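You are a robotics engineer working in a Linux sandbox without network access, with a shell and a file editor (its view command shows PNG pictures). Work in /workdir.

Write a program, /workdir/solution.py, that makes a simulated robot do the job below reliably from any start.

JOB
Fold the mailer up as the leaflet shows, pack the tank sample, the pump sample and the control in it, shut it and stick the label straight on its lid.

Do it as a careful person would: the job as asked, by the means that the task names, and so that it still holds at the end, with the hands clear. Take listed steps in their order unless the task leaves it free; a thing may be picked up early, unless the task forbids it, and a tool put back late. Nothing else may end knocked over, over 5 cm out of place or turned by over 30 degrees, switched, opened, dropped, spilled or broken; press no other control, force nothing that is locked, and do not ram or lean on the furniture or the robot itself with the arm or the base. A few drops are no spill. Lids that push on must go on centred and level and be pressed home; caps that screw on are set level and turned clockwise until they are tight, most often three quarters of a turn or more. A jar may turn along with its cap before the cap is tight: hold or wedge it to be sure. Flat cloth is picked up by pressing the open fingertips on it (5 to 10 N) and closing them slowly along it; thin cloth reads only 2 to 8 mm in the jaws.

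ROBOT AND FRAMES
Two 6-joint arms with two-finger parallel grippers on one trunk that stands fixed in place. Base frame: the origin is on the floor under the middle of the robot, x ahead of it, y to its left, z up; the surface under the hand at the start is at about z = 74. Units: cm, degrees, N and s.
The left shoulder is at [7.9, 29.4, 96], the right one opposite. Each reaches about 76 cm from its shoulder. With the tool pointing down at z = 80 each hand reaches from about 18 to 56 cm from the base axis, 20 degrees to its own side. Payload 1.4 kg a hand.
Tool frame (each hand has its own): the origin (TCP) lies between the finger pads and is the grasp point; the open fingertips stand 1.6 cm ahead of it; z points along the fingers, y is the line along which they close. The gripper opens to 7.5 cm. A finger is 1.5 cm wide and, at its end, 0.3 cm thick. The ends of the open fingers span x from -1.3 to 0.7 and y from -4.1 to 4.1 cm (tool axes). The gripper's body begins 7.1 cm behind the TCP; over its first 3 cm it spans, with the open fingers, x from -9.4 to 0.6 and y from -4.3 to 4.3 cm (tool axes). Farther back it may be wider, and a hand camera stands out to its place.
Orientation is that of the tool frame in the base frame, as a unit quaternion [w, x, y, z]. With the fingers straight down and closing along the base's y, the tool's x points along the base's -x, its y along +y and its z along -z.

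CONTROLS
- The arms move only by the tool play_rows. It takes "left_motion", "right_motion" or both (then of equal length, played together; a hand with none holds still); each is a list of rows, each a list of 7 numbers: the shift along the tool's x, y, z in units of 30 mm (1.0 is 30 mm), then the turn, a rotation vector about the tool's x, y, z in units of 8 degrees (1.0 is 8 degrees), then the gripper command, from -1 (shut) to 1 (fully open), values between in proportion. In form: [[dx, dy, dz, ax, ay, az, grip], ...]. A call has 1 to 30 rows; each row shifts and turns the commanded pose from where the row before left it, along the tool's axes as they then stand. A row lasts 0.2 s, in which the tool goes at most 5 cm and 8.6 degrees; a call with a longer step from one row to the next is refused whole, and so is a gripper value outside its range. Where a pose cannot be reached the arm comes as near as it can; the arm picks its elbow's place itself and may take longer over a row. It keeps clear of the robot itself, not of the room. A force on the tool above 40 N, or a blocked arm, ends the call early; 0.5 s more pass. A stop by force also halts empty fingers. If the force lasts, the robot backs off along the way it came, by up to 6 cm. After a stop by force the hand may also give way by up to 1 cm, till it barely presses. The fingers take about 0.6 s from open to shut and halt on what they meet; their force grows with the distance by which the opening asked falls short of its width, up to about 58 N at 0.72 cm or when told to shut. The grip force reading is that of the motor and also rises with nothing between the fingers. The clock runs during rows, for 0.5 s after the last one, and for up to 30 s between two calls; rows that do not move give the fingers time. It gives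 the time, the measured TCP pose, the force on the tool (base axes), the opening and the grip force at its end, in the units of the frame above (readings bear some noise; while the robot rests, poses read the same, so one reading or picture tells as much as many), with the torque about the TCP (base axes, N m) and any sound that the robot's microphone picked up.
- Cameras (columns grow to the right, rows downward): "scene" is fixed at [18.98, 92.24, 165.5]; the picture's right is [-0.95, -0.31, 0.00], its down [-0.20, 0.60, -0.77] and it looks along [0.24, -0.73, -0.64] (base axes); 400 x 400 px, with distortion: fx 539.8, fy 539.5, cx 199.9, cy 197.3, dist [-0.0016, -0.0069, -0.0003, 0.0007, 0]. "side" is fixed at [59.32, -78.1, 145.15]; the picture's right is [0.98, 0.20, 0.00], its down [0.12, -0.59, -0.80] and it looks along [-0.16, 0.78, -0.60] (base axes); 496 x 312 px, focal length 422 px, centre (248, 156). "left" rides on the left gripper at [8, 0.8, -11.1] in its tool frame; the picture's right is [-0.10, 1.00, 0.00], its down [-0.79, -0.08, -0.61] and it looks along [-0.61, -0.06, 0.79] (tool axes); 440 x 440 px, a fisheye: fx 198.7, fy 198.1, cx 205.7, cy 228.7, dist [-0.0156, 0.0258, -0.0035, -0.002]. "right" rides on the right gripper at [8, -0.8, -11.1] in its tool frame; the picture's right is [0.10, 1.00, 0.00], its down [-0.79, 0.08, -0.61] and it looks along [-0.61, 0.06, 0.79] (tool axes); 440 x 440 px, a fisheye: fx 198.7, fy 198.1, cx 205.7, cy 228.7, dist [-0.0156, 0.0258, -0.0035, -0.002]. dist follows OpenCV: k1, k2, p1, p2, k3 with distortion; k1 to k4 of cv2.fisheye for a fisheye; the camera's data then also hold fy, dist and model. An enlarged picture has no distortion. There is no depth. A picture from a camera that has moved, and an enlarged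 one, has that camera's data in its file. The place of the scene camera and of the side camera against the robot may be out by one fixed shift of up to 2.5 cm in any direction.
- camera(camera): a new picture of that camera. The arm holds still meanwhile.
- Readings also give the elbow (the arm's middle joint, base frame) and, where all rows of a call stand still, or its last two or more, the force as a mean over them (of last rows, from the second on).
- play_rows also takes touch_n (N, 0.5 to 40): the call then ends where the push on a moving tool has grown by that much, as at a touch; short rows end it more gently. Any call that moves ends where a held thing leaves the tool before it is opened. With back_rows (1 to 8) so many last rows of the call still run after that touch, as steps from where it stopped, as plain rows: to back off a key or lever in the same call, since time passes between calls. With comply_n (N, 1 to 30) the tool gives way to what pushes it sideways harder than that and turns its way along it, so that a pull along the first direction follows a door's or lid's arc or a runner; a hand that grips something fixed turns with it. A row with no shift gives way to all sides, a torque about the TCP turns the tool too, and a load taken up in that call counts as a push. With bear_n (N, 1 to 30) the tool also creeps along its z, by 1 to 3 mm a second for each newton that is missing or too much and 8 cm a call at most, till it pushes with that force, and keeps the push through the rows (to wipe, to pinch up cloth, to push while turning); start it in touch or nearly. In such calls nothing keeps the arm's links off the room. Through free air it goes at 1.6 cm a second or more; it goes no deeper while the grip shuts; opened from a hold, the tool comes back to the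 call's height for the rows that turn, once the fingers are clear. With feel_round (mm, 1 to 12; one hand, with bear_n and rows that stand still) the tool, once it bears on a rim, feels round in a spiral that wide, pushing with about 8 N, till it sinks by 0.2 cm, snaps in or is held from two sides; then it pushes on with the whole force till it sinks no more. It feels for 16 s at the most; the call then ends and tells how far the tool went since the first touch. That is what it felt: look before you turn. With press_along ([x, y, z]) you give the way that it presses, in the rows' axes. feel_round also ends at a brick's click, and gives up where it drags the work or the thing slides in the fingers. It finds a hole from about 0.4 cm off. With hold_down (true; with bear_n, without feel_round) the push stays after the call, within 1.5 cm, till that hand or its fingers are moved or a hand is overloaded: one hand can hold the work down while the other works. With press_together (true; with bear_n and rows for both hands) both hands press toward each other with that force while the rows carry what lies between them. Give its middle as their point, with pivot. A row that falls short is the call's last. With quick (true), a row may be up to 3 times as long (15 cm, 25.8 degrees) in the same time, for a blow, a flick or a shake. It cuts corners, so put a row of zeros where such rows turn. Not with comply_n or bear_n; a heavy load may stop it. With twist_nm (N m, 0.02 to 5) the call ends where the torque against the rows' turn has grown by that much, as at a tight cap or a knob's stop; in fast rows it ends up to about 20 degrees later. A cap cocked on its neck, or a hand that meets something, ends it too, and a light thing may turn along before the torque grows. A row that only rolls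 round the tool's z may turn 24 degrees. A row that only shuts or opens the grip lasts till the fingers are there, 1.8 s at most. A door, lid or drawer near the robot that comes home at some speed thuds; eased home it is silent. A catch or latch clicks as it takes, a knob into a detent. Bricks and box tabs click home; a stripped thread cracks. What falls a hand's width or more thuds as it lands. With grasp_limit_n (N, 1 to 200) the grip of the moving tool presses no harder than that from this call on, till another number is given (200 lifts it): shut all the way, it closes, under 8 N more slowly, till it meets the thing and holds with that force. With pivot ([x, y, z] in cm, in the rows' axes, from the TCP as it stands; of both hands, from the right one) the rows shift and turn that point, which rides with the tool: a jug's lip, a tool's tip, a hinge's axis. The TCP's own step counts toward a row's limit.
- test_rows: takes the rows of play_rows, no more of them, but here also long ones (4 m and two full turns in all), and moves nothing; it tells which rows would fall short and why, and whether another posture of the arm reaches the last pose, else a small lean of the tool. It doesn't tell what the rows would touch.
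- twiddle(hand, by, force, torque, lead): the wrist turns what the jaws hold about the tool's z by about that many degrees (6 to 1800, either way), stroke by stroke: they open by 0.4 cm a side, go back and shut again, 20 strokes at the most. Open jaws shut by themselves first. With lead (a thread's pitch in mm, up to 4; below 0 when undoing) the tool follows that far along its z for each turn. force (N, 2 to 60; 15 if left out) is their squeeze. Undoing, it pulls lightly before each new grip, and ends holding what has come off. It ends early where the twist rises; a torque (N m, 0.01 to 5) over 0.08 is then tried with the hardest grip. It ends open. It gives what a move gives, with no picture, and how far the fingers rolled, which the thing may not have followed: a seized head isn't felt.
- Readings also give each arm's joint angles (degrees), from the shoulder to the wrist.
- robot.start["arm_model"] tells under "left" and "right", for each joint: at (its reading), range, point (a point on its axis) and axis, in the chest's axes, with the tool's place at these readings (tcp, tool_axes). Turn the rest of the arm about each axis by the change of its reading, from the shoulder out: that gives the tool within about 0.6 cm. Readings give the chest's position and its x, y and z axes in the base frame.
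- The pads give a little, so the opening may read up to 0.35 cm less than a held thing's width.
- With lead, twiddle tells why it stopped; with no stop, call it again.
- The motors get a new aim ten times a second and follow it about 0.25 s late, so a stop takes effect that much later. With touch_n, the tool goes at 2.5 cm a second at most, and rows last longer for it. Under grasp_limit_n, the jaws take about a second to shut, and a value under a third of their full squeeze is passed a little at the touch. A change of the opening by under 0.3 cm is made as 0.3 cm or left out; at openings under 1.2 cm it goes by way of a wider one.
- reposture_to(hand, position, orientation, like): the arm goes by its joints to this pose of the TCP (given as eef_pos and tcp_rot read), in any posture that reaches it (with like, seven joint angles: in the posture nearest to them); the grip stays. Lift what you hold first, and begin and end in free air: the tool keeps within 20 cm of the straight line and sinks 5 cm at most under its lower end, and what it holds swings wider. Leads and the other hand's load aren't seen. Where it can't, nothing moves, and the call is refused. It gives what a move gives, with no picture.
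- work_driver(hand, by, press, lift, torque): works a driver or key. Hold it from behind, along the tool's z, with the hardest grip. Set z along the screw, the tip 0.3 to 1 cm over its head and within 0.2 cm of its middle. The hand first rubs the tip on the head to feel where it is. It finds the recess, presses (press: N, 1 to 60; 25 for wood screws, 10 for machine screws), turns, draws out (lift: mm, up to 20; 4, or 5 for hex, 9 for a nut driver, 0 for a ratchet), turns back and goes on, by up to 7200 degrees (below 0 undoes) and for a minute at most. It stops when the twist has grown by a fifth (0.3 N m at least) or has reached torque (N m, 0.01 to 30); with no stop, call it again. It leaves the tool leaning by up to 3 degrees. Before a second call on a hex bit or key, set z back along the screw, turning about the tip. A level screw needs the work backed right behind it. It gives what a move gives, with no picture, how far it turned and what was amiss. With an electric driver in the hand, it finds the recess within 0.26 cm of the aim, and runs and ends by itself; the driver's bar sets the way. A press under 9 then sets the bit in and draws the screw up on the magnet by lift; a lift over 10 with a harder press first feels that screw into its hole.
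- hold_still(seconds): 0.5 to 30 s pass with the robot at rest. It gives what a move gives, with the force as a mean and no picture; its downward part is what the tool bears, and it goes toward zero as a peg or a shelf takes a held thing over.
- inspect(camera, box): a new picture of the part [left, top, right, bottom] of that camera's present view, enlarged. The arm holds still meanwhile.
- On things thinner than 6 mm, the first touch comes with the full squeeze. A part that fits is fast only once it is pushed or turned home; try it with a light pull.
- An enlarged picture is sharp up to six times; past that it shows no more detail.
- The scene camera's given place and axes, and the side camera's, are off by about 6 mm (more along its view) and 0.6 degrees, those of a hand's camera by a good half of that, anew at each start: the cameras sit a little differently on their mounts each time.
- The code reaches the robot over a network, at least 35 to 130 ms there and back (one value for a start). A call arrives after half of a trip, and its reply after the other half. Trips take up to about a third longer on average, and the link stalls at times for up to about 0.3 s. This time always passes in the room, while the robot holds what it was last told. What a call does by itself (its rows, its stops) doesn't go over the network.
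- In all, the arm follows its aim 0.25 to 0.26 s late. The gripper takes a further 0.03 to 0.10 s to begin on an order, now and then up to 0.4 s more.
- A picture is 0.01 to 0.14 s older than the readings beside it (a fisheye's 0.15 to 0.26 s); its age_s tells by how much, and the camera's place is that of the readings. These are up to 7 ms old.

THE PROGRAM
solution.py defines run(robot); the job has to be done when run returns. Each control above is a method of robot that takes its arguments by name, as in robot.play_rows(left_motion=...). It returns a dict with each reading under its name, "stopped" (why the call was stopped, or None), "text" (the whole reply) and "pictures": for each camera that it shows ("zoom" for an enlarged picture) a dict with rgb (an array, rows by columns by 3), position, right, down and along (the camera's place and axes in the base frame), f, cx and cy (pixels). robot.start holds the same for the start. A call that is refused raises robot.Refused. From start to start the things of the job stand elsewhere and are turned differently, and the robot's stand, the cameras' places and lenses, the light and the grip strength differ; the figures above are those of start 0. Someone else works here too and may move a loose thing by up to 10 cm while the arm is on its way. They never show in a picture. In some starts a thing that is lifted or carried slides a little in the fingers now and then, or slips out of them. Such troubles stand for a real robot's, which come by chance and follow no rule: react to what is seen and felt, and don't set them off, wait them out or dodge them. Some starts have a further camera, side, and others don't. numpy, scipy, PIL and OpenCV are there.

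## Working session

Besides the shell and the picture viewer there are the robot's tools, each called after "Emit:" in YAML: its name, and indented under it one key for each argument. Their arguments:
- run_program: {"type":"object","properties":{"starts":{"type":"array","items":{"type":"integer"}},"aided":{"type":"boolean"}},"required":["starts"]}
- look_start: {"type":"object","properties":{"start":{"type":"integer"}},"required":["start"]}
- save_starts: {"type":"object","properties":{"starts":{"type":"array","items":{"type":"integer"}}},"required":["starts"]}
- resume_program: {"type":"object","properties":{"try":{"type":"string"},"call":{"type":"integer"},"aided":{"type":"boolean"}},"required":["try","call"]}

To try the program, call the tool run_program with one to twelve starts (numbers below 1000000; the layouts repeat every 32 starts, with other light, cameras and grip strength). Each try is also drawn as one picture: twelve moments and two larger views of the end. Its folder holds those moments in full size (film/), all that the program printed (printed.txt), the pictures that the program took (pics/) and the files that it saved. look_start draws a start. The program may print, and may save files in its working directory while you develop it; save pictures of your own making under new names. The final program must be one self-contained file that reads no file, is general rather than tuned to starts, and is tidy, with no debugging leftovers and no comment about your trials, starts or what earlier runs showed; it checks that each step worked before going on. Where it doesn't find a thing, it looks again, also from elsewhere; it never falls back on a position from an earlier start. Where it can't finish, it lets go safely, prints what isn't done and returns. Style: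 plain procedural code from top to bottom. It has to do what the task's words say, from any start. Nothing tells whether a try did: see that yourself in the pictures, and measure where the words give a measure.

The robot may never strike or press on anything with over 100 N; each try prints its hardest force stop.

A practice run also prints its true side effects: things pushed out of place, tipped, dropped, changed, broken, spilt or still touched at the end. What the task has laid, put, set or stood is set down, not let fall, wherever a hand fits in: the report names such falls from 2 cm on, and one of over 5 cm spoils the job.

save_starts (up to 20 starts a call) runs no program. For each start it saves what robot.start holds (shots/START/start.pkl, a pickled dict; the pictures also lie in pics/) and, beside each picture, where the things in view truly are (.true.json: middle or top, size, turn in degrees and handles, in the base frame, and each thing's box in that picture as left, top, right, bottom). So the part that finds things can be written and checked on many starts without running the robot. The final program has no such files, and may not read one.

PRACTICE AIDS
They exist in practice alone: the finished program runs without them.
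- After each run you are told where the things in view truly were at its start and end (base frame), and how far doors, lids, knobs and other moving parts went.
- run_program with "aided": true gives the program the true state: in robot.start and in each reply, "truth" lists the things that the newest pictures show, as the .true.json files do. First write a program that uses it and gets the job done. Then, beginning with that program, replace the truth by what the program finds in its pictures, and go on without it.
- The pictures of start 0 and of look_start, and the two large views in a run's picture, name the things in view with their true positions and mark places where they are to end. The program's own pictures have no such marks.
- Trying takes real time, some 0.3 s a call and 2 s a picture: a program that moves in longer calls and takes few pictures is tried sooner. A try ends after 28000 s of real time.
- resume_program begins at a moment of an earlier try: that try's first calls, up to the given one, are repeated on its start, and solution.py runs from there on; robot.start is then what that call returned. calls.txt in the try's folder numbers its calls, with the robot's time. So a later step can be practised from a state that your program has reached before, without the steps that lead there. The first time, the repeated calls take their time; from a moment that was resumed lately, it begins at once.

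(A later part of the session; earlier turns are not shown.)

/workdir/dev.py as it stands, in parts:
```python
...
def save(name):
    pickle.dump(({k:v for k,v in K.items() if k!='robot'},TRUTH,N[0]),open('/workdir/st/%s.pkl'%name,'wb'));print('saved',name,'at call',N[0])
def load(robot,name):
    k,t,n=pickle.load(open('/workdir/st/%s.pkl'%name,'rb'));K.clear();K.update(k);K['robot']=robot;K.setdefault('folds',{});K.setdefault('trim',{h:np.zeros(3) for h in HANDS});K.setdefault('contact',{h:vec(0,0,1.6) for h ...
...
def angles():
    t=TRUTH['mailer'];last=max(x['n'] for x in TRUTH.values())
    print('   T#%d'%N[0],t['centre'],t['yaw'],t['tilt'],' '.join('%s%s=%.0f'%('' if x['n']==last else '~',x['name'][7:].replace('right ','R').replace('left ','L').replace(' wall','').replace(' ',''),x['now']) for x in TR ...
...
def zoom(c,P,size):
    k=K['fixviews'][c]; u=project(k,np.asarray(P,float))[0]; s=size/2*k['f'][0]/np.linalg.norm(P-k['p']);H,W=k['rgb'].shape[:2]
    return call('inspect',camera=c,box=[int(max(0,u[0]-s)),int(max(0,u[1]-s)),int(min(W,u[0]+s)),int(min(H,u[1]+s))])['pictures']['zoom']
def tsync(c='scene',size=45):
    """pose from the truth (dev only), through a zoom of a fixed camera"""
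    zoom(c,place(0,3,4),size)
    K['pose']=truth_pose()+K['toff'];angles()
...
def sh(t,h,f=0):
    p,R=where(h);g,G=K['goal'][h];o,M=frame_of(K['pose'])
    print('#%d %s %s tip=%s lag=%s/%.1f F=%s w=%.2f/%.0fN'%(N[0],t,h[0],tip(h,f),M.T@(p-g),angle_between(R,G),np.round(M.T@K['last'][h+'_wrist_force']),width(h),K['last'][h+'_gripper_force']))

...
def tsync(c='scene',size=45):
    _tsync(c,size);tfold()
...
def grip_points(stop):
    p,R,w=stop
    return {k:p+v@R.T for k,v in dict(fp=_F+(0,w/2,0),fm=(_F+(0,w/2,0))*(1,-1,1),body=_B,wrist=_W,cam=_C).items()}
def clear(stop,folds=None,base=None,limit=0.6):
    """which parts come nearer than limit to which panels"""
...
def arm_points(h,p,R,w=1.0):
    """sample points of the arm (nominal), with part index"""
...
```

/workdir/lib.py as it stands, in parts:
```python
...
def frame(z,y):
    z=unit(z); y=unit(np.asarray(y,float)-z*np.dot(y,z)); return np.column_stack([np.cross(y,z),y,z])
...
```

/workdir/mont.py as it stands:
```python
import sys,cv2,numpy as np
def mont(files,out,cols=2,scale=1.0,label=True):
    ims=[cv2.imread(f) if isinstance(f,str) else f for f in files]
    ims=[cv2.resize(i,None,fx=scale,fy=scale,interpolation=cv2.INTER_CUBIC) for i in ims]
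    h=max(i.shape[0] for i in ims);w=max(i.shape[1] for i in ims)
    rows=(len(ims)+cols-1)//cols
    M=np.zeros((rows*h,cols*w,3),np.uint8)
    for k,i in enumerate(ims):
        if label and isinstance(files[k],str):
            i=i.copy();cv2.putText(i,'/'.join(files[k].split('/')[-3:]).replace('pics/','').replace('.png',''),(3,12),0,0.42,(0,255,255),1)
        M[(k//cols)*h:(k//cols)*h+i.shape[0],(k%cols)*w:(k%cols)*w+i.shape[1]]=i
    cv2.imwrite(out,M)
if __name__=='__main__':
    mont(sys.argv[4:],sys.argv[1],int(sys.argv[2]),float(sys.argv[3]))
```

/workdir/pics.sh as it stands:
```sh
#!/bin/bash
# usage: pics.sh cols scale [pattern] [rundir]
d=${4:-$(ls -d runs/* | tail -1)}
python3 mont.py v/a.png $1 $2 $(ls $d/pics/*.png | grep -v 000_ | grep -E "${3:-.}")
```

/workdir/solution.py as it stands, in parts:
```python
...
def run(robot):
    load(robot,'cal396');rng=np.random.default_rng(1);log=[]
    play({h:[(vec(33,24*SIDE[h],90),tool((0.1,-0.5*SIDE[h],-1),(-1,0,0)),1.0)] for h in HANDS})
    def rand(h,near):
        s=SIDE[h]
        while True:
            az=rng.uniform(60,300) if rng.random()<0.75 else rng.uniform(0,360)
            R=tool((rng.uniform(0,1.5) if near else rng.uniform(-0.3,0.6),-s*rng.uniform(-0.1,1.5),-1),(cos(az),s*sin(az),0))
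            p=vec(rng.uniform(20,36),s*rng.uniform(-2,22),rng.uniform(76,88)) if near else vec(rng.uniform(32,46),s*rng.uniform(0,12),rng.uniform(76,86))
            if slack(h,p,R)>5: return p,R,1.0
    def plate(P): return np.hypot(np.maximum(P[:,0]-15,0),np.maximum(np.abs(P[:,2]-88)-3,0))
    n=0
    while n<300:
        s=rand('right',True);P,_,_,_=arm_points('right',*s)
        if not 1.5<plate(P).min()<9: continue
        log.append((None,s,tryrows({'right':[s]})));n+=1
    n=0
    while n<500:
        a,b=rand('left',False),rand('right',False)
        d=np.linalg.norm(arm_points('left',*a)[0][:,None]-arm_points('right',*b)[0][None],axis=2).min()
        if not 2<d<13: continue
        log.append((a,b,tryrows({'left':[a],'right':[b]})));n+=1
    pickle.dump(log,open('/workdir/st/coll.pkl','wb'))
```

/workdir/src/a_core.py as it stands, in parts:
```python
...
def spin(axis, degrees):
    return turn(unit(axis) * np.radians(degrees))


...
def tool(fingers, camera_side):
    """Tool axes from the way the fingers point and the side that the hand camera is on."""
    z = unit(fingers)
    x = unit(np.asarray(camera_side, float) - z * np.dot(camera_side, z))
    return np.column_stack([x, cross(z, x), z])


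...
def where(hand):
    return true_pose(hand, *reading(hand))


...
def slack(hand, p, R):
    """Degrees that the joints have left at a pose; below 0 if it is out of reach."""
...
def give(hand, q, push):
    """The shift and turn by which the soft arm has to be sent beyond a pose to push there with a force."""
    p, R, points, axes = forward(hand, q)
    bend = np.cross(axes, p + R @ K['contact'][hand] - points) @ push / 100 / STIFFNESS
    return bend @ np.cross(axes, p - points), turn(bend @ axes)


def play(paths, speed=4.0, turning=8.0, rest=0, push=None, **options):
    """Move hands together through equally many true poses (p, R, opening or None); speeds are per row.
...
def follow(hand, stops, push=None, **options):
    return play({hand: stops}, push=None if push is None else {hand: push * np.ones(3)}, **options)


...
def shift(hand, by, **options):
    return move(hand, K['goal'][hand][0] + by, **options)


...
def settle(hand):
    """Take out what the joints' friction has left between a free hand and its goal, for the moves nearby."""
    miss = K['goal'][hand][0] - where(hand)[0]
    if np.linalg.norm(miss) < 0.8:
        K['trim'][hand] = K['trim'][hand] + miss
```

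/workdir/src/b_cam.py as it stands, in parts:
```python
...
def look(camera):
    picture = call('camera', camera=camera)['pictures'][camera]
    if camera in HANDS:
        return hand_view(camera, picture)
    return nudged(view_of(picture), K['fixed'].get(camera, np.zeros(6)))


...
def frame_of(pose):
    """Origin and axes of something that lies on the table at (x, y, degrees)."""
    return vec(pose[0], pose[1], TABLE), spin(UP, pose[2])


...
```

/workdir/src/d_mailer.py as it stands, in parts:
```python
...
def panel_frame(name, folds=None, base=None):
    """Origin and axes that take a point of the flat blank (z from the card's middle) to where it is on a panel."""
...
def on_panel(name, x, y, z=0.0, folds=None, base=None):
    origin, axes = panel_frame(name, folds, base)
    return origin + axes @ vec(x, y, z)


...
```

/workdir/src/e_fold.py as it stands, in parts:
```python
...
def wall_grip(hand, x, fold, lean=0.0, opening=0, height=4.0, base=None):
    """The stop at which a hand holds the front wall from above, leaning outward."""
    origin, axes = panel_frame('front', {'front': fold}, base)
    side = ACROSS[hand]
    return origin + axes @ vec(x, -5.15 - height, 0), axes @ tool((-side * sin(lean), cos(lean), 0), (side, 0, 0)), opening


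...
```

View /workdir/start0/pics/000_scene.png

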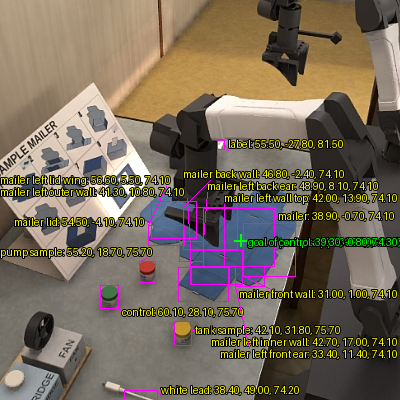

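```bash
cd /workdir; ls v | head -80; ls shots | head -50; ls runs/032_start29 runs/032_start29/*
```

```text
a.png
b.png
cal2.pkl
flat.npy
0
1
10
11
12
13
14
15
16
17
18
19
2
20
21
22
23
24
25
26
27
28
29
3
30
31
4
5
6
7
8
9
runs/032_start29/calls.txt
runs/032_start29/film.png
runs/032_start29/printed.txt
runs/032_start29/solution.py

runs/032_start29:
calls.txt
film
film.png
printed.txt
solution.py

runs/032_start29/film:
00_87s.png
01_95s.png
02_95s.png
03_101s.png
04_107s.png
05_107s.png
06_114s.png
07_114s.png
08_121s.png
09_129s.png
10_129s.png
11_131s.png
```

```bash
cd /workdir; ls runs/00*/pics runs/01[0-2]*/pics pics | head -100; cat shots/29/pics/000_scene.true.json | head -c 5000
```

```text
pics:

runs/003_start4/pics:
000_left.json
000_left.png
000_right.json
000_right.png
000_scene.json
000_scene.png
000_side.json
000_side.png
001_zoom.json
001_zoom.png
002_zoom.json
002_zoom.png
003_zoom.json
003_zoom.png
004_zoom.json
004_zoom.png
005_zoom.json
005_zoom.png
006_zoom.json
006_zoom.png
007_zoom.json
007_zoom.png

runs/004_start0/pics:
000_left.json
000_left.png
000_right.json
000_right.png
000_scene.json
000_scene.png
000_side.json
000_side.png
028_left.json
028_left.png

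runs/005_start0/pics:
000_left.json
000_left.png
000_right.json
000_right.png
000_scene.json
000_scene.png
000_side.json
000_side.png
001_zoom.json
001_zoom.png
002_zoom.json
002_zoom.png
004_zoom.json
004_zoom.png
005_zoom.json
005_zoom.png
006_left.json
006_left.png
009_left.json
009_left.png
010_right.json
010_right.png
016_zoom.json
016_zoom.png
017_right.json
017_right.png
019_zoom.json
019_zoom.png
020_right.json
020_right.png

runs/006_start0/pics:
000_left.json
000_left.png
000_right.json
000_right.png
000_scene.json
000_scene.png
000_side.json
000_side.png
014_right.json
014_right.png
016_right.json
016_right.png
018_right.json
018_right.png
020_right.json
020_right.png
023_right.json
023_right.png

runs/007_start0/pics:
000_left.json
000_left.png
000_right.json
000_right.png
000_scene.json
000_scene.png
000_side.json
000_side.png
003_right.json
{"time_s": 0.0, "things": [{"name": "mailer", "centre": [39.6, -6.9, 74.1], "size": [17.6, 10.3, 0.3], "yaw": -90.0, "tilt": 0, "foot_top_z": [74.0, 74.3], "box": [122, 221, 196, 278]}, {"name": "tank sample", "centre": [58.1, 24.5, 75.7], "size": [3.6, 3.6, 3.4], "yaw": -67.0, "tilt": 0, "foot_top_z": [74.0, 77.4]}, {"name": "mailer inside", "top": [40.0, -6.9, 74.3], "size": [13.2, 7.6], "yaw": -90.0}, {"name": "pump sample", "centre": [47.1, 17.0, 75.7], "size": [3.6, 3.6, 3.4], "yaw": -46.0, "tilt": 0, "foot_top_z": [74.0, 77.4], "box": [139, 177, 146, 193]}, {"name": "control", "centre": [58.3, 9.7, 75.7], "size": [3.6, 3.6, 3.4], "yaw": 124.0, "tilt": 0, "foot_top_z": [74.0, 77.4], "box": [190, 183, 203, 196]}, {"name": "label", "centre": [48.1, -35.8, 81.5], "size": [6.0, 8.0, 0.0], "yaw": -74.0, "tilt": 0, "foot_top_z": [81.5, 81.6], "box": [234, 271, 286, 308]}, {"name": "mailer right outer wall", "centre": [39.6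, -18.6, 74.1], "moves": "turns", "axis": [-1.0, 0.0, 0.0], "pivot": [39.6, -15.7, 74.1], "now": -0.0, "shut_open": [90.0, 0.0], "box": [152, 263, 208, 295]}, {"name": "mailer right front ear", "centre": [31.7, -17.6, 74.1], "handles": [[32.1, -19.3, 74.1]], "moves": "turns", "axis": [-1.0, 0.0, 0.0], "pivot": [31.5, -15.4, 74.1], "now": -0.0, "shut_open": [90.0, 0.0], "box": [127, 277, 159, 298]}, {"name": "mailer right wall top", "centre": [39.6, -21.9, 74.1], "moves": "turns", "axis": [-1.0, 0.0, 0.0], "pivot": [39.6, -21.5, 74.1], "now": -0.0, "shut_open": [90.0, 0.0], "box": [165, 279, 207, 297]}, {"name": "red lead", "centre": [38.4, 56.0, 74.2], "corners": [[29.8, 57.5, 74.2], [30.0, 54.6, 74.2], [48.3, 53.8, 74.6], [48.3, 58.2, 74.6]], "top_z": 74.6, "box": [86, 126, 104, 138]}, {"name": "mailer right inner wall", "centre": [39.6, -25.0, 74.1], "handles": [[39.6, -27.1, 74.1]], "moves": "turns", "axis": [-1.0, 0.0, 0.0], "pivot": [39.6, -22.2, 74.1], "now": -0.0, "shut_open": [90.0, 0.0], "box": [167, 280, 220, 314]}, {"name": "white lead", "centre": [38.4, 44.0, 74.2], "corners": [[30.2, 45.8, 74.2], [30.2, 42.1, 74.2], [48.3, 41.8, 74.6], [48.3, 46.2, 74.6]], "top_z": 74.6, "box": [73, 144, 108, 161]}, {"name": "mailer front wall", "centre": [31.6, -6.9, 74.1], "moves": "turns", "axis": [0.0, 1.0, 0.0], "pivot": [34.5, -6.9, 74.1], "now": 0.0, "shut_open": [90.0, 0.0], "box": [99, 234, 151, 286]}, {"name": "mailer right back ear", "centre": [47.5, -17.6, 74.1], "handles": [[47.1, -19.3, 74.1]], "moves": "turns", "axis": [-1.0, 0.0, 0.0], "pivot": [47.7, -15.4, 74.1], "now": 0.0, "shut_open": [90.0, 0.0], "box": [196, 254, 221, 274]}, {"name": "mailer back wall", "centre": [47.7, -6.9, 74.1], "moves": "turns", "axis": [0.0, -1.0, 0.0], "pivot": [44.8, -6.9, 74.1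], "now": -0.0, "shut_open": [90.0, 0.0], "box": [163, 215, 217, 262]}, {"name": "red plug", "centre": [50.4, 53.8, 74.6], "size": [1.3, 1.3, 4.6], "yaw": -90.0, "tilt": 90, "foot_top_z": [74.0, 75.3], "box": [104, 127, 118, 134]}]}
```

View /workdir/runs/032_start29/film.png

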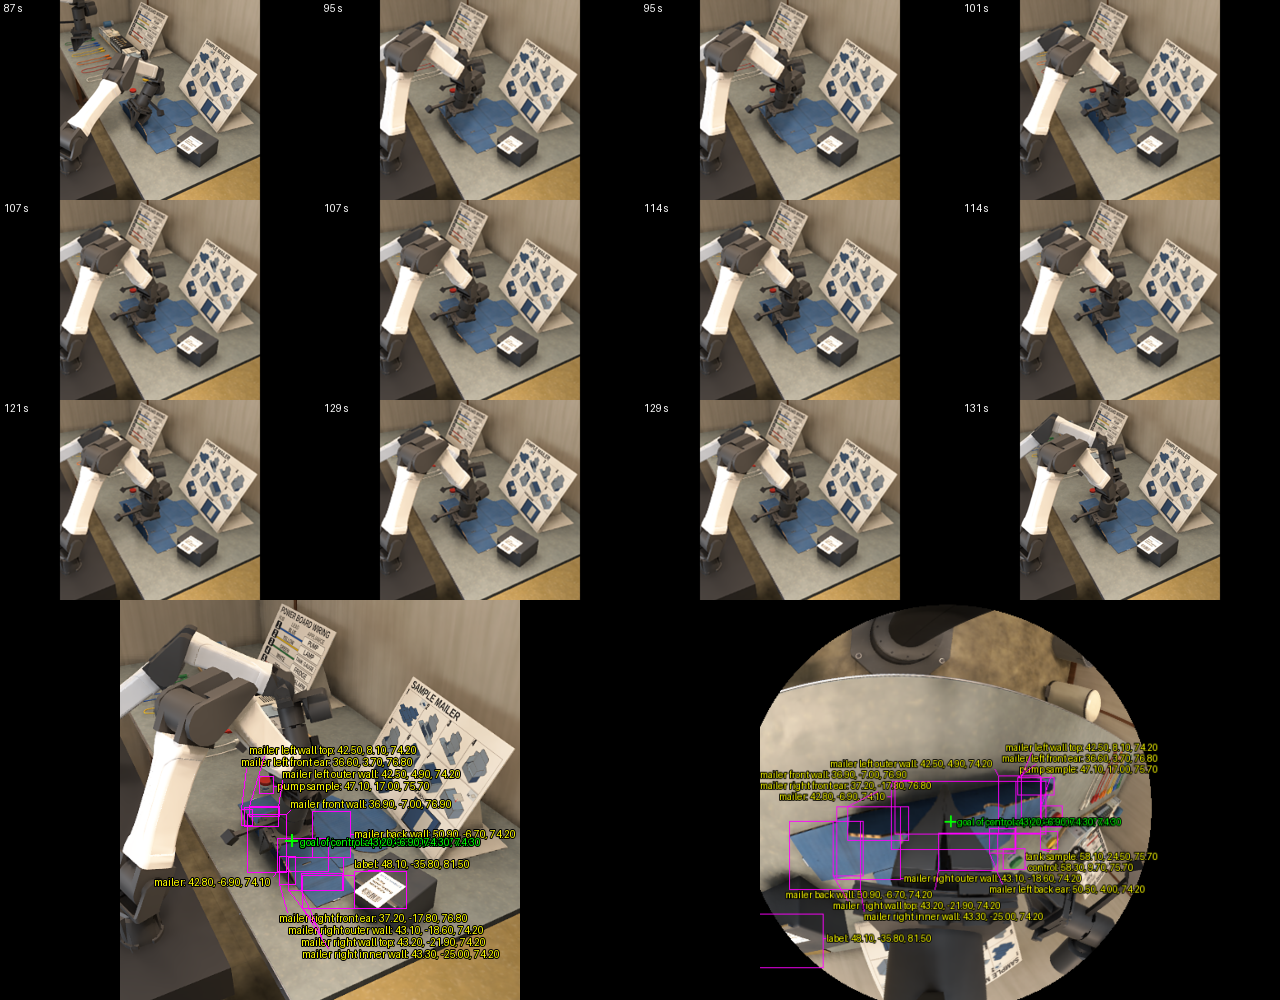

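```bash
cd /workdir; python3 mont.py v/a.png 4 0.8 runs/003_start4/pics/00[1-7]_zoom.png; python3 -c "
from PIL import Image; print(Image.open('v/a.png').size)"
```

```text
(1588, 500)
```

View /workdir/v/a.png

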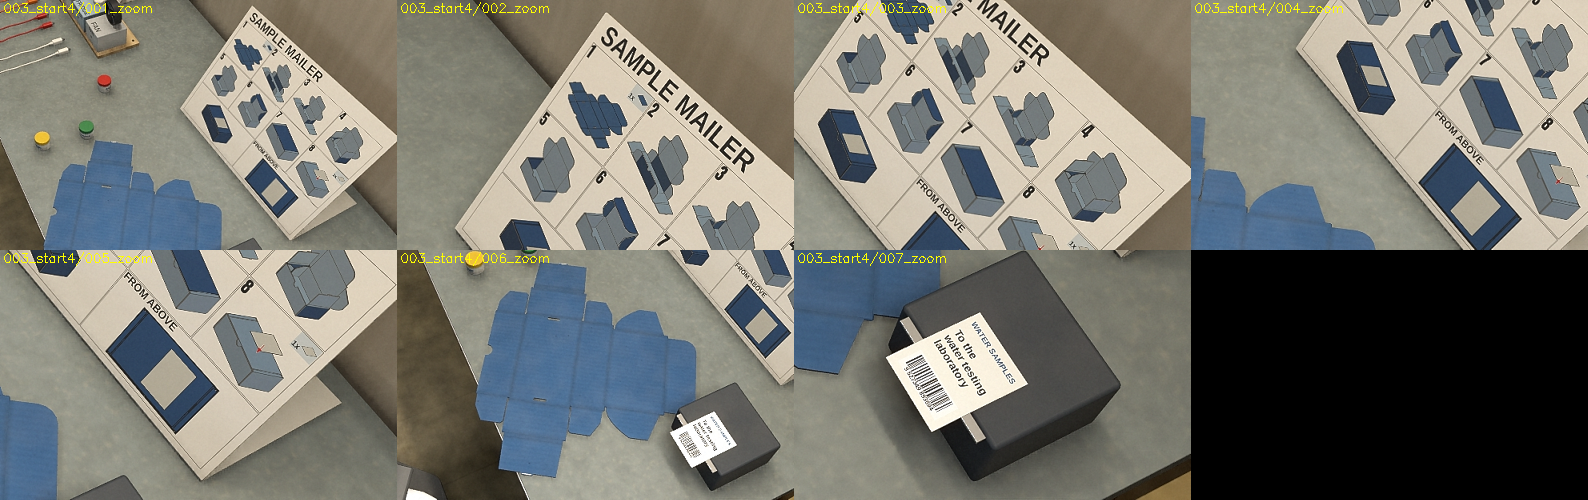

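```bash
cd /workdir; cat > fitcoll.py <<'E'
from dev import *
import collections,re
load(None,'cal396')
log=pickle.load(open('st/coll.pkl','rb'))
print(collections.Counter((a is None,re.sub(r'[-\d.]+','#',t)[:150]) for a,b,t in log).most_common(12))
D=[];Y=[]
for a,b,t in log:
    if a is None: continue
    A,ia,_,_=arm_points('left',*a);B,ib,_,_=arm_points('right',*b)
    d=np.linalg.norm(A[:,None]-B[None],axis=2)
    D.append([[d[np.ix_(ia==i,ib==j)].min() for j in range(8)] for i in range(8)]);Y.append('other arm' in t or 'meet' in t)
D=np.array(D);Y=np.array(Y);print(Y.mean())
from scipy.optimize import minimize
def m(r): return (D-r[:,None]-r[None]).reshape(len(D),-1).min(1)
f=lambda r:np.logaddexp(0,np.where(Y,1,-1)*m(r)/0.5).sum()+0.05*((r-3)**2).sum()
r=minimize(f,np.full(8,3.0),method='Powell').x;print(r,((m(r)<0)!=Y).mean())
x=m(r);print([(k,round(Y[(x>k)&(x<=k+1)].mean(),2)) for k in range(-3,5)])
S=[(arm_points('right',*b),'meet' in t) for a,b,t in log if a is None]
Y=np.array([s[1] for s in S]);print(Y.mean())
def m2(v):
    out=[]
    for (P,i,_,_),_ in S:
        d=np.linalg.norm(np.maximum(np.abs(P-vec(0,0,v[1]))-vec(v[0],v[2],v[3]),0),axis=1)-r[i]
        out.append(d[i>=1].min())
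    return np.array(out)
v=minimize(lambda v:np.logaddexp(0,np.where(Y,1,-1)*m2(v)/0.5).sum(),[15,88,30,3],method='Powell').x;print(v,((m2(v)<0)!=Y).mean())
E
python3 fitcoll.py; python3 -c "
from dev import *
load(None,'cal396')
a=K['arm']['left'];print(np.degrees(a['range']));print(a['point']);print(np.array(a['axis']));print(np.degrees(a['at']),a['tcp'])"
```

```text
[((False, 'every row is in reach'), 478), ((True, 'every row is in reach'), 278), ((True, "right hand would fall short: row # (row #: the arm would meet the robot's body; short by # cm and # degrees; no clear posture reaches the last pose fr"), 21), ((False, 'left hand would fall short: row # (row #: the arm would meet the other arm; short by # cm and # degrees; another posture of the arm reaches the last p'), 17), ((False, 'right hand would fall short: row # (row #: the arm would meet the other arm; short by # cm and # degrees; another posture of the arm reaches the last '), 5), ((True, 'right hand would fall short: row # (row #: joint # at its end (# is at the shoulder); short by # cm and # degrees; another posture of the arm reaches '), 1)]
0.044
[ 4.18  2.83  4.48  4.6  -0.11 -0.04 -0.49  0.67] 0.02
[(-3, np.float64(0.67)), (-2, np.float64(0.6)), (-1, np.float64(0.9)), (0, np.float64(0.25)), (1, np.float64(0.07)), (2, np.float64(0.08)), (3, np.float64(0.0)), (4, np.float64(0.0))]
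0.07
[17.7  74.09 73.55 10.78] 0.043333333333333335
[[-148.  173.]
 [ -88.  118.]
 [   2.  175.]
 [ -88.   88.]
 [   2.  178.]
 [-118.  118.]]
[[  5.99  30.    91.9 ]
 [  7.64  31.14  95.99]
 [ 16.61  37.34 120.03]
 [ 37.35  51.68 119.47]
 [ 40.65  53.96 112.1 ]
 [ 37.4   51.77 108.54]]
[[ 0.    0.   -1.  ]
 [-0.57  0.82  0.  ]
 [-0.57  0.82  0.  ]
 [-0.57  0.82  0.  ]
 [ 0.82  0.57  0.01]
 [-0.   -0.01  1.  ]]
[-34.66  24.39  80.65  74.45  90.69 -34.58] [33.01 51.96 95.44]
```

```bash
cd /workdir; cat >> dev.py <<'E'
_RAD=np.array([4.2,2.9,4.5,4.6,0,0,0,0.7])
def apart(a,b):
    """(planner's margin, true gap between the grippers) for a left and a right stop"""
    A,ia,_,_=arm_points('left',*a[:2]);B,ib,_,_=arm_points('right',*b[:2])
    from scipy.spatial import cKDTree
    P=np.vstack(list(grip_points(a).values()));Q=np.vstack(list(grip_points(b).values()))
    return round((np.linalg.norm(A[:,None]-B[None],axis=2)-_RAD[ia][:,None]-_RAD[ib][None]).min(),1),round(cKDTree(P).query(Q)[0].min(),1)
def trunk(h,s):
    P,i,_,_=arm_points(h,*s[:2]);return round((np.linalg.norm(np.maximum(np.abs(P-vec(0,0,74))-vec(17.7,70,11),0),axis=1)-_RAD[i])[i>=1].min(),1)
def joints(h,s): return np.round(np.degrees(arm_points(h,*s[:2])[3]))
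E
cat > planB.py <<'E'
from dev import *
load(None,'cal396')
def held(cx,cy,cz,yaw,roll,tau,front):
    A=spin(UP,yaw)@spin((0,1,0),roll)
    B=A@spin((1,0,0),front-tau)
    return vec(cx,cy,TABLE+cz)+A@vec(0,-5.15,0)-B@vec(0,-5.15,0),B
def lid_grip(folds,base,cam,inpl=0,w=0.3):
    o,M=panel_frame('lid',folds,base)
    return o+M@vec(-7,15,0),M@tool((cos(inpl),-sin(inpl),0),(0,cam,0)),w
for cx,cy,cz,yaw,roll,cam in [(38,0,10,-90,15,-1),(38,0,10,-90,15,1),(38,0,12,-90,25,-1),(36,-3,10,-75,15,-1),(36,-3,10,-60,15,-1),(36,-3,10,-75,15,1),(38,-3,8,-75,20,-1)]:
    print(cx,cy,cz,yaw,roll,cam)
    for tau,f,b,l,w in[(56,56,0,0,7.5),(100,138,20,-10,.3),(85,80,138,-50,.3),(75,75,75,-20,7.5)]:
        folds=dict(front=f,back=b,lid=l);base=held(cx,cy,cz,yaw,roll,tau,f)
        r=wall_grip('right',4.5,f,10,0.3,base=base);a=lid_grip(folds,base,cam,0,w)
        low=min(on_panel(n,*p,0,folds,base)[2] for n in PANELS for p in PANELS[n][3])-TABLE
        print('  ',(tau,f,b,l),'slack %.0f %.0f'%(slack('left',*a[:2]),slack('right',*r[:2])),joints('left',a),apart(a,r),trunk('right',r),'low %.1f'%low,
          [c for c in clear(a,folds,base,1.0) if not(c[0]=='f' and('lid' in c or 'wing' in c))],[c for c in clear(r,folds,base,1.0) if not(c[0]=='f' and 'front' in c)],'grip low %.1f'%(np.vstack(list(grip_points(a).values()))[:,2].min()-TABLE))
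E
python3 planB.py | sed 's/np.float64//g'
```

```text
38 0 10 -90 15 -1
   (56, 56, 0, 0) slack 7 22 [ 8. 67. 59. 27. 17. 27.] ((23.7), (22.6)) 8.9 low 4.7 [] [] grip low 7.3
   (100, 138, 20, -10) slack 11 45 [15. 34. 82. 20. 21. -4.] ((8.1), (6.6)) 16.0 low 5.1 ['cam-left inner 0.9'] [] grip low 21.4
   (85, 80, 138, -50) slack 12 45 [ 16.  20. 118.  -4.  22. -36.] ((9.2), (6.0)) 14.9 low 3.9 ['cam-left inner 0.0'] [] grip low 13.0
   (75, 75, 75, -20) slack 10 36 [ 13.  37.  88.  14.  20. -14.] ((16.4), (10.1)) 13.0 low 4.7 ['cam-left inner 0.7'] [] grip low 15.7
38 0 10 -90 15 1
   (56, 56, 0, 0) slack 0 22 [  10.   48.   99.    1.   17. -118.] ((22.3), (19.6)) 8.9 low 4.7 ['body-left back ear 0.9', 'body-left outer 0.4', 'body-left top 0.7', 'body-left inner 0.8'] [] grip low 7.3
   (100, 138, 20, -10) slack 0 45 [ 14.  29. 110.  -1.  20. 118.] ((8.0), (6.6)) 16.0 low 5.1 ['fp-back 0.6', 'fp-left back ear 0.1', 'fm-back 0.6', 'fm-left back ear 0.0', 'body-left back ear 0.9', 'body-left outer 0.2', 'body-left top 0.5', 'body-left inner 0.7'] [] grip low 18.0
   (85, 80, 138, -50) slack 0 45 [ 13.  31. 126. -17.  20. 118.] ((9.1), (6.2)) 14.9 low 3.9 ['fp-back 0.6', 'fp-left back ear 0.4', 'fp-left outer 0.0', 'fp-left top 0.6', 'fm-back 0.6', 'fm-left back ear 0.0', 'fm-left outer 0.0', 'fm-left top 0.6', 'body-left back ear 0.9', 'body-left outer 0.0', 'body-left top 0.0', 'body-left inner 0.0', 'wrist-left inner 0.2'] [] grip low 11.4
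   (75, 75, 75, -20) slack 0 36 [ 12.  37. 110.  -4.  19. 118.] ((16.2), (10.0)) 13.0 low 4.7 ['body-left back ear 0.9', 'body-left outer 0.0', 'body-left top 0.1', 'body-left inner 0.2'] [] grip low 12.5
38 0 12 -90 25 -1
   (56, 56, 0, 0) slack 16 15 [ 9. 65. 47. 49. 26. 20.] ((24.5), (22.6)) 9.5 low 3.3 [] [] grip low 10.8
   (100, 138, 20, -10) slack 21 45 [20. 38. 63. 44. 31. -9.] ((7.9), (6.6)) 16.2 low 3.6 ['cam-left inner 0.9'] [] grip low 25.9
   (85, 80, 138, -50) slack 22 38 [ 21.  18. 106.  19.  32. -42.] ((9.1), (6.0)) 15.5 low 2.5 ['cam-left inner 0.0'] [] grip low 17.9
   (75, 75, 75, -20) slack 20 29 [ 17.  37.  74.  37.  30. -20.] ((16.3), (10.1)) 13.7 low 3.3 ['cam-left inner 0.7'] [] grip low 20.0
36 -3 10 -75 15 -1
   (56, 56, 0, 0) slack 17 10 [  8.  49. 104. -28.  27.  57.] ((24.0), (22.6)) 8.8 low 4.7 [] [] grip low 7.3
   (100, 138, 20, -10) slack 26 35 [ 18.  19. 110. -12.  36.  19.] ((7.7), (6.6)) 15.6 low 5.1 ['cam-left inner 0.9'] [] grip low 21.4
   (85, 80, 138, -50) slack 25 42 [ 25.  10. 138. -35.  42. -11.] ((8.7), (6.0)) 14.6 low 3.9 ['cam-left inner 0.0'] [] grip low 13.0
   (75, 75, 75, -20) slack 25 30 [ 17.  22. 117. -22.  35.  11.] ((16.0), (10.1)) 12.8 low 4.7 ['cam-left inner 0.7'] [] grip low 15.7
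36 -3 10 -60 15 -1
   (56, 56, 0, 0) slack 28 12 [  6.  41. 127. -53.  38.  68.] ((23.6), (22.6)) 10.2 low 4.7 [] [] grip low 7.3
   (100, 138, 20, -10) slack 37 24 [ 20.   8. 126. -23.  51.  28.] ((7.8), (6.6)) 17.3 low 5.1 ['cam-left inner 0.9'] [] grip low 21.4
   (85, 80, 138, -50) slack 16 31 [ 33.   4. 147. -43.  63.  -2.] ((8.3), (6.0)) 16.0 low 3.9 ['cam-left inner 0.0'] [] grip low 13.0
   (75, 75, 75, -20) slack 30 34 [ 18.  12. 133. -35.  50.  20.] ((15.5), (10.1)) 14.2 low 4.7 ['cam-left inner 0.7'] [] grip low 15.7
36 -3 10 -75 15 1
   (56, 56, 0, 0) slack 1 10 [  13.   40.  127.  -47.   32. -117.] ((21.7), (19.6)) 8.8 low 4.7 ['body-left back ear 0.9', 'body-left outer 0.4', 'body-left top 0.7', 'body-left inner 0.8'] [] grip low 7.3
   (100, 138, 20, -10) slack 0 35 [  22.   15.  134.  -35.   40. -118.] ((7.5), (6.6)) 15.6 low 5.1 ['fp-back 0.6', 'fp-left back ear 0.1', 'fm-back 0.6', 'fm-left back ear 0.0', 'body-left back ear 0.9', 'body-left outer 0.2', 'body-left top 0.5', 'body-left inner 0.7'] [] grip low 18.0
   (85, 80, 138, -50) slack 0 42 [ 22.  30. 146. -62.  39. 118.] ((8.7), (6.2)) 14.6 low 3.9 ['fp-back 0.6', 'fp-left back ear 0.4', 'fp-left outer 0.0', 'fp-left top 0.6', 'fm-back 0.6', 'fm-left back ear 0.0', 'fm-left outer 0.0', 'fm-left top 0.6', 'body-left back ear 0.9', 'body-left outer 0.0', 'body-left top 0.0', 'body-left inner 0.0', 'wrist-left inner 0.2'] [] grip low 11.4
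   (75, 75, 75, -20) slack 0 30 [  20.   26.  138.  -48.   37. -118.] ((15.8), (10.0)) 12.8 low 4.7 ['body-left back ear 0.9', 'body-left outer 0.0', 'body-left top 0.1', 'body-left inner 0.2'] [] grip low 12.5
38 -3 8 -75 20 -1
   (56, 56, 0, 0) slack 20 7 [  8.  52.  94. -13.  30.  50.] ((23.9), (22.6)) 8.1 low 1.0 [] [] grip low 6.3
   (100, 138, 20, -10) slack 29 38 [ 20.  25. 100.  -2.  39.  14.] ((7.7), (6.6)) 17.5 low 1.3 ['cam-left inner 0.9'] [] grip low 20.7
   (85, 80, 138, -50) slack 33 41 [ 26.  15. 130. -25.  45. -16.] ((8.7), (6.0)) 14.8 low 0.2 ['cam-left inner 0.0'] [] grip low 12.5
   (75, 75, 75, -20) slack 28 28 [ 18.  28. 108. -11.  38.   6.] ((15.9), (10.1)) 12.6 low 1.0 ['cam-left inner 0.7'] [] grip low 15.2
```

```bash
cd /workdir; cat >> src/e_fold.py <<'E'


def take_wall(hand, x, lean, fold):
    """Take the front wall by its faces, from above."""
    p, R, _ = wall_grip(hand, x, fold, lean, height=3.6)
    up = panel_frame('front', {'front': fold})[1] @ vec(0, -1, 0)
    follow(hand, [(p + 4.5 * up + 5 * UP, R, 3.5), (p + 4.5 * up, R, 3.5)])
    follow(hand, [(p + 0.5 * up, R, 3.5)], speed=1.5)
    settle(hand)
    follow(hand, [(p, R, 3.5), (p, R, 0)], rest=2)
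    K['held'] = (x, lean)


def holding(hand, base, fold):
    """The stop at which the hand on the front wall has the mailer's base at a frame."""
    return wall_grip(hand, K['held'][0], fold, K['held'][1], 0, 3.6, base)


def aloft(pose, height, roll, pitch=0.0):
    """The base's frame when it is lifted, rolled left side up and pitched about its front crease."""
    origin, axes = frame_of(pose)
    rolled = axes @ spin((0, 1, 0), roll)
    pitched = rolled @ spin((1, 0, 0), pitch)
    return origin + height * UP + (rolled - pitched) @ vec(0, -5.15, 0), pitched


def lid_grip(folds, base, opening, out=0.0):
    """The stop at which the left hand has the lid between its fingers, from the side."""
    origin, axes = panel_frame('lid', folds, base)
    return origin + axes @ vec(-7 - out, 17.3, 0), axes @ tool((cos(8), -sin(8), 0), (0, -1, 0)), opening


def pull_in(hands, most=12, gain=0.9):
    """Add to the hands' pushes what they lack to be at their goals."""
    push = {}
    for hand in hands:
        q = K['command'][hand][2]
        soft = np.column_stack([give(hand, q, force)[0] for force in np.eye(3)])
        force = K['push'][hand] + gain * np.linalg.solve(soft, K['goal'][hand][0] - where(hand)[0])
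        push[hand] = force * min(1, most / np.linalg.norm(force))
    return play({hand: [(*K['goal'][hand], None)] for hand in hands}, push=push, rest=1)
E
cat > solution.py <<'E'
import sys; sys.path.insert(0,'/workdir')
from dev import *
def st(t):
    zoom('scene',vec(42,0,86),45);angles()
    for h in HANDS: sh(t,h);print('      push',K['push'][h])
def run(robot):
    load(robot,'pried');tsync()
    f0=K['folds']['front']
    take_wall('right',4.5,10,f0+8);st('taken')
    W=vec(37,-2,-70)
    def both(tau,f,b,l,w=0,out=0,z=10):
        base=aloft(W,z,17,f-tau);return holding('right',base,f),lid_grip(dict(front=f,back=b,lid=l),base,w,out)
    def go(steps,**o):
        S=[both(*s) for s in steps];ok=play({'right':[s[0] for s in S],'left':[s[1] for s in S]},**o);assert ok
    def lerp(a,b,n): return [tuple(np.array(a)+(np.array(b)-np.array(a))*k/n) for k in range(1,n+1)]
    shift('right',1.5*UP,speed=1)
    follow('right',[both(f0,f0,0,0)[0]],speed=2,turning=5);st('aloft')
    a=both(f0,f0,0,0,OPEN,12)[1]
    assert follow('left',[(a[0]+12*UP,a[1],OPEN),a]);look('left')
    go([(f0,f0,0,0,OPEN,0)],speed=2);st('forked');look('left')
    go([(f0,f0,0,0,0,0)],rest=2);st('clamped');save('clamped')
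    go(lerp((f0,f0,0,0),(100,138,20,-10),6),speed=2,turning=6);st('p1')
    pull_in(HANDS);st('p1b')
    pull_in(HANDS);st('p1c')
    go(lerp((100,138,20,-10),(85,90,138,-50),6),speed=2,turning=6,push={h:np.zeros(3) for h in HANDS});st('p2')
    pull_in(HANDS);st('p2b')
    pull_in(HANDS);st('p2c')
    go(lerp((85,90,138,-50),(75,76,76,-20),4),speed=2,turning=6,push={h:np.zeros(3) for h in HANDS});st('p3')
    go([(75,76,76,-20,6,0),(75,76,76,-20,6,12)],speed=2);st('free')
E
```

```text
(no output)
```

Emit:
resume_program:
  try: "030_start29"
  call: 58
  aided: true

```text
start 29: the program ran to its end; ended at 120 s after 31 calls; force stops 0; side effects: lab box front is still touched; picture: runs/034_start29/film.png
truly, at the start (base frame, cm): mailer middle [39.6, -6.9, 74.1], turned -90.0 degrees; tank sample middle [58.1, 24.5, 75.7], turned -67.0 degrees; mailer inside top [40.0, -6.9, 74.3], turned -90.0 degrees; pump sample middle [47.1, 17.0, 75.7], turned -46.0 degrees; control middle [58.3, 9.7, 75.7], turned 124.0 degrees; label middle [48.1, -35.8, 81.5], turned -74.0 degrees; mailer right outer wall middle [39.6, -18.6, 74.1], turned to -0.0 degrees (shut 90.0, open 0.0); mailer right front ear middle [31.7, -17.6, 74.1], turned to -0.0 degrees (shut 90.0, open 0.0); mailer right wall top middle [39.6, -21.9, 74.1], turned to -0.0 degrees (shut 90.0, open 0.0); red lead middle [38.4, 56.0, 74.2]; mailer right inner wall middle [39.6, -25.0, 74.1], turned to -0.0 degrees (shut 90.0, open 0.0); white lead middle [38.4, 44.0, 74.2]; mailer front wall middle [31.6, -6.9, 74.1], turned to 0.0 degrees (shut 90.0, open 0.0); mailer right back ear middle [47.5, -17.6, 74.1], turned to 0.0 degrees (shut 90.0, open 0.0); mailer back wall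 middle [47.7, -6.9, 74.1], turned to -0.0 degrees (shut 90.0, open 0.0); red plug middle [50.4, 53.8, 74.6], turned -90.0 degrees
truly, at the end (base frame, cm): mailer middle [37.8, -1.6, 82.2], turned -70.0 degrees; tank sample middle [58.1, 24.5, 75.7], turned -67.0 degrees; mailer inside top [38.2, -1.5, 82.2], turned -70.0 degrees; pump sample middle [47.1, 17.0, 75.7], turned -46.0 degrees; control middle [57.1, 12.8, 75.7], turned 100.0 degrees; label middle [48.1, -35.8, 81.5], turned -74.0 degrees; mailer front wall middle [32.9, -4.8, 86.3], turned to 57.5 degrees (shut 90.0, open 0.0); mailer right front ear middle [36.5, -14.4, 83.1], turned to 0.0 degrees (shut 90.0, open 0.0); mailer right outer wall middle [41.7, -12.2, 78.8], turned to 0.3 degrees (shut 90.0, open 0.0); mailer right wall top middle [42.8, -15.1, 77.9], turned to -0.1 degrees (shut 90.0, open 0.0); mailer left front ear middle [29.4, 4.9, 89.3], turned to 0.0 degrees (shut 90.0, open 0.0); mailer right inner wall middle [43.8, -17.9, 77.0], turned to -0.0 degrees (shut 90.0, open 0.0); mailer back wall middle [44.8, 1.7, 79.9], turned to 2.9 degrees (shut 90.0, open 0.0); mailer left inner wall middle [31.8, 14.6, 87.4], turned to -0.0 degrees (shut 90.0, open 0.0); mailer right back ear middle [48.2, -8.1, 76.9], turned to 0.4 degrees (shut 90.0, open 0.0); mailer left wall top middle [32.8, 11.8, 86.5], turned to -0.1 degrees (shut 90.0, open 0.0)
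truly, parts that move: mailer right outer wall turns from 90 (shut) to 0 (open) degrees: -0 at the start, -0 to 0.4 on the way, 0.3 at the end; mailer right front ear turns from 90 (shut) to 0 (open) degrees: -0 at the start, -0 to -0 on the way, 0 at the end; mailer right wall top turns from 90 (shut) to 0 (open) degrees: -0 at the start, -0.1 to -0 on the way, -0.1 at the end; mailer right inner wall turns from 90 (shut) to 0 (open) degrees: -0 at the start, -0 to -0 on the way, -0 at the end; mailer front wall turns from 90 (shut) to 0 (open) degrees: 0 at the start, 0 to 80.4 on the way, 57.5 at the end; mailer right back ear turns from 90 (shut) to 0 (open) degrees: 0 at the start, 0 to 0.4 on the way, 0.4 at the end; mailer back wall turns from 90 (shut) to 0 (open) degrees: -0 at the start, -0 to 4 on the way, 2.9 at the end; mailer left front ear turns from 90 (shut) to 0 (open) degrees: 0 at the start, 0 to 0 on the way, 0 at the end
. 0.] w=0.00/36N
      push [0. 0. 0.]
#73 clamped r tip=[ 1.55 -9.47 10.03] lag=[ 0.01 -0.27 -0.36]/1.2 F=[-0.  1. -1.] w=0.20/50N
      push [0. 0. 0.]
saved clamped at call 73
   T#75 [37.8, -1.3, 82.3] -69.0 25 front=80 back=4 ~lid=1
#75 p1 l tip=[-8.92  4.65 26.75] lag=[-0.    0.11 -0.07]/0.2 F=[ 0.  3. -0.] w=0.00/36N
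      push [0. 0. 0.]
#75 p1 r tip=[ 1.03 -7.48 10.87] lag=[-0.06  0.2   0.09]/0.8 F=[ 3. -8. -0.] w=0.20/50N
      push [0. 0. 0.]
   T#77 [37.8, -1.3, 82.2] -69.0 25 front=80 back=4 ~lid=1
#77 p1b l tip=[-8.95  4.49 26.75] lag=[-0.04 -0.04 -0.06]/0.5 F=[-0.  1.  0.] w=0.00/36N
      push [-0.4   0.32  0.2 ]
#77 p1b r tip=[ 0.98 -7.5  10.73] lag=[-0.11  0.2  -0.05]/0.4 F=[ 1. -2.  0.] w=0.20/50N
      push [-0.32 -0.03 -0.21]
   T#79 [37.7, -1.4, 82.2] -70.0 25 front=80 back=4 ~lid=1
#79 p1c l tip=[-8.9   4.56 26.75] lag=[ 0.01  0.03 -0.07]/0.3 F=[-0.  0. -1.] w=0.00/36N
      push [-0.22  0.09  0.25]
#79 p1c r tip=[ 1.02 -7.61 10.76] lag=[-0.08  0.09 -0.02]/0.3 F=[ 0.  0. -1.] w=0.20/50N
      push [-0.7  -0.38  0.27]
   T#81 [37.8, -1.5, 82.2] -70.0 25 front=67 back=4 ~lid=1
#81 p2 l tip=[-7.   -5.08 21.73] lag=[-0.06  0.22 -0.04]/0.5 F=[ 0.  4. -1.] w=0.00/36N
      push [0. 0. 0.]
#81 p2 r tip=[ 1.28 -7.97 10.72] lag=[ 0.01  0.16 -0.12]/0.4 F=[-0.  0. -1.] w=0.20/50N
      push [0. 0. 0.]
   T#83 [37.8, -1.6, 82.3] -70.0 25 front=66 back=4 ~lid=1
#83 p2b l tip=[-7.   -5.27 21.68] lag=[-0.06  0.03 -0.09]/0.6 F=[ 0.  1. -0.] w=0.00/36N
      push [-0.85  0.62  0.53]
#83 p2b r tip=[ 1.26 -8.03 10.79] lag=[-0.    0.09 -0.05]/0.4 F=[-0.  2.  0.] w=0.20/50N
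      push [-0.59 -0.35  1.  ]
   T#85 [37.7, -1.5, 82.4] -70.0 25 front=66 back=4 ~lid=1
#85 p2c l tip=[-6.95 -5.33 21.7 ] lag=[-0.01 -0.02 -0.07]/0.6 F=[ 0.  1. -0.] w=0.00/36N
      push [-0.99  0.62  0.71]
#85 p2c r tip=[ 1.23 -8.11 10.91] lag=[-0.03  0.02  0.07]/0.2 F=[-1.  1.  0.] w=0.20/50N
      push [-0.9  -0.55  1.49]
   T#87 [37.8, -1.7, 82.2] -70.0 24 front=58 back=3 ~lid=1
#87 p3 l tip=[-10.08   3.72  22.23] lag=[ 0.06 -0.09  0.01]/0.3 F=[-1. -4.  0.] w=0.00/36N
      push [0. 0. 0.]
#87 p3 r tip=[ 1.46 -8.39 10.61] lag=[ 0.09  0.06 -0.17]/0.5 F=[ 1.  2. -2.] w=0.20/50N
      push [0. 0. 0.]
   T#89 [37.8, -1.6, 82.2] -70.0 24 front=58 back=3 ~lid=1
#89 free l tip=[-20.94  -0.05  25.36] lag=[-0.02  0.11 -0.35]/0.5 F=[ 1.  0. -2.] w=6.01/0N
      push [0. 0. 0.]
#89 free r tip=[ 1.45 -8.41 10.59] lag=[ 0.08  0.04 -0.19]/0.5 F=[-0.  1.  0.] w=0.20/50N
      push [0. 0. 0.]
```

```bash
cd /workdir; head -20 runs/034_start29/printed.txt; ./pics.sh 4 0.7 '0(6|7[0-5])'
```

```text
   T#59 [42.6, -6.8, 74.2] -90.0 0 front=51
   T#63 [43.1, -6.6, 74.2] -90.0 0 front=58
#63 taken l tip=[-47.14 -17.01  22.23] lag=[-0.1  -0.1  -0.15]/0.2 F=[-1.  0. -1.] w=7.49/0N
      push [0. 0. 0.]
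#63 taken r tip=[ 4.03 -5.83  2.21] lag=[-0.18  0.35  0.32]/0.7 F=[ 2. -1.  1.] w=0.20/50N
      push [0. 0. 0.]
   T#66 [37.5, -1.5, 82.2] -70.0 22 front=37
#66 aloft l tip=[-47.14 -17.01  22.23] lag=[-0.1  -0.1  -0.15]/0.2 F=[ 0.  1. -0.] w=7.49/0N
      push [0. 0. 0.]
#66 aloft r tip=[ 1.54 -9.47 10.04] lag=[ 0.   -0.27 -0.35]/1.2 F=[-3.  1. -2.] w=0.20/50N
      push [0. 0. 0.]
   T#70 [37.5, -1.5, 82.2] -70.0 22 front=37 lid=1
#70 forked l tip=[-15.66   9.41  11.84] lag=[ 0.01 -0.14  0.11]/0.3 F=[-1. -1.  1.] w=7.49/0N
      push [0. 0. 0.]
#70 forked r tip=[ 1.55 -9.47 10.03] lag=[ 0.01 -0.27 -0.36]/1.2 F=[-2.  1. -1.] w=0.20/50N
      push [0. 0. 0.]
   T#73 [37.5, -1.5, 82.2] -70.0 22 front=37 lid=1
#73 clamped l tip=[-15.64   9.65  11.88] lag=[0.03 0.1  0.15]/0.2 F=[0. 0. 0.] w=0.00/36N
      push [0. 0. 0.]
#73 clamped r tip=[ 1.55 -9.47 10.03] lag=[ 0.01 -0.27 -0.36]/1.2 F=[-0.  1. -1.] w=0.20/50NTraceback (most recent call last):
  File "/workdir/mont.py", line 14, in <module>
    mont(sys.argv[4:],sys.argv[1],int(sys.argv[2]),float(sys.argv[3]))
    ~~~~^^^^^^^^^^^^^^^^^^^^^^^^^^^^^^^^^^^^^^^^^^^^^^^^^^^^^^^^^^^^^^
  File "/workdir/mont.py", line 5, in mont
    h=max(i.shape[0] for i in ims);w=max(i.shape[1] for i in ims)
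ValueError: max() iterable argument is empty
```

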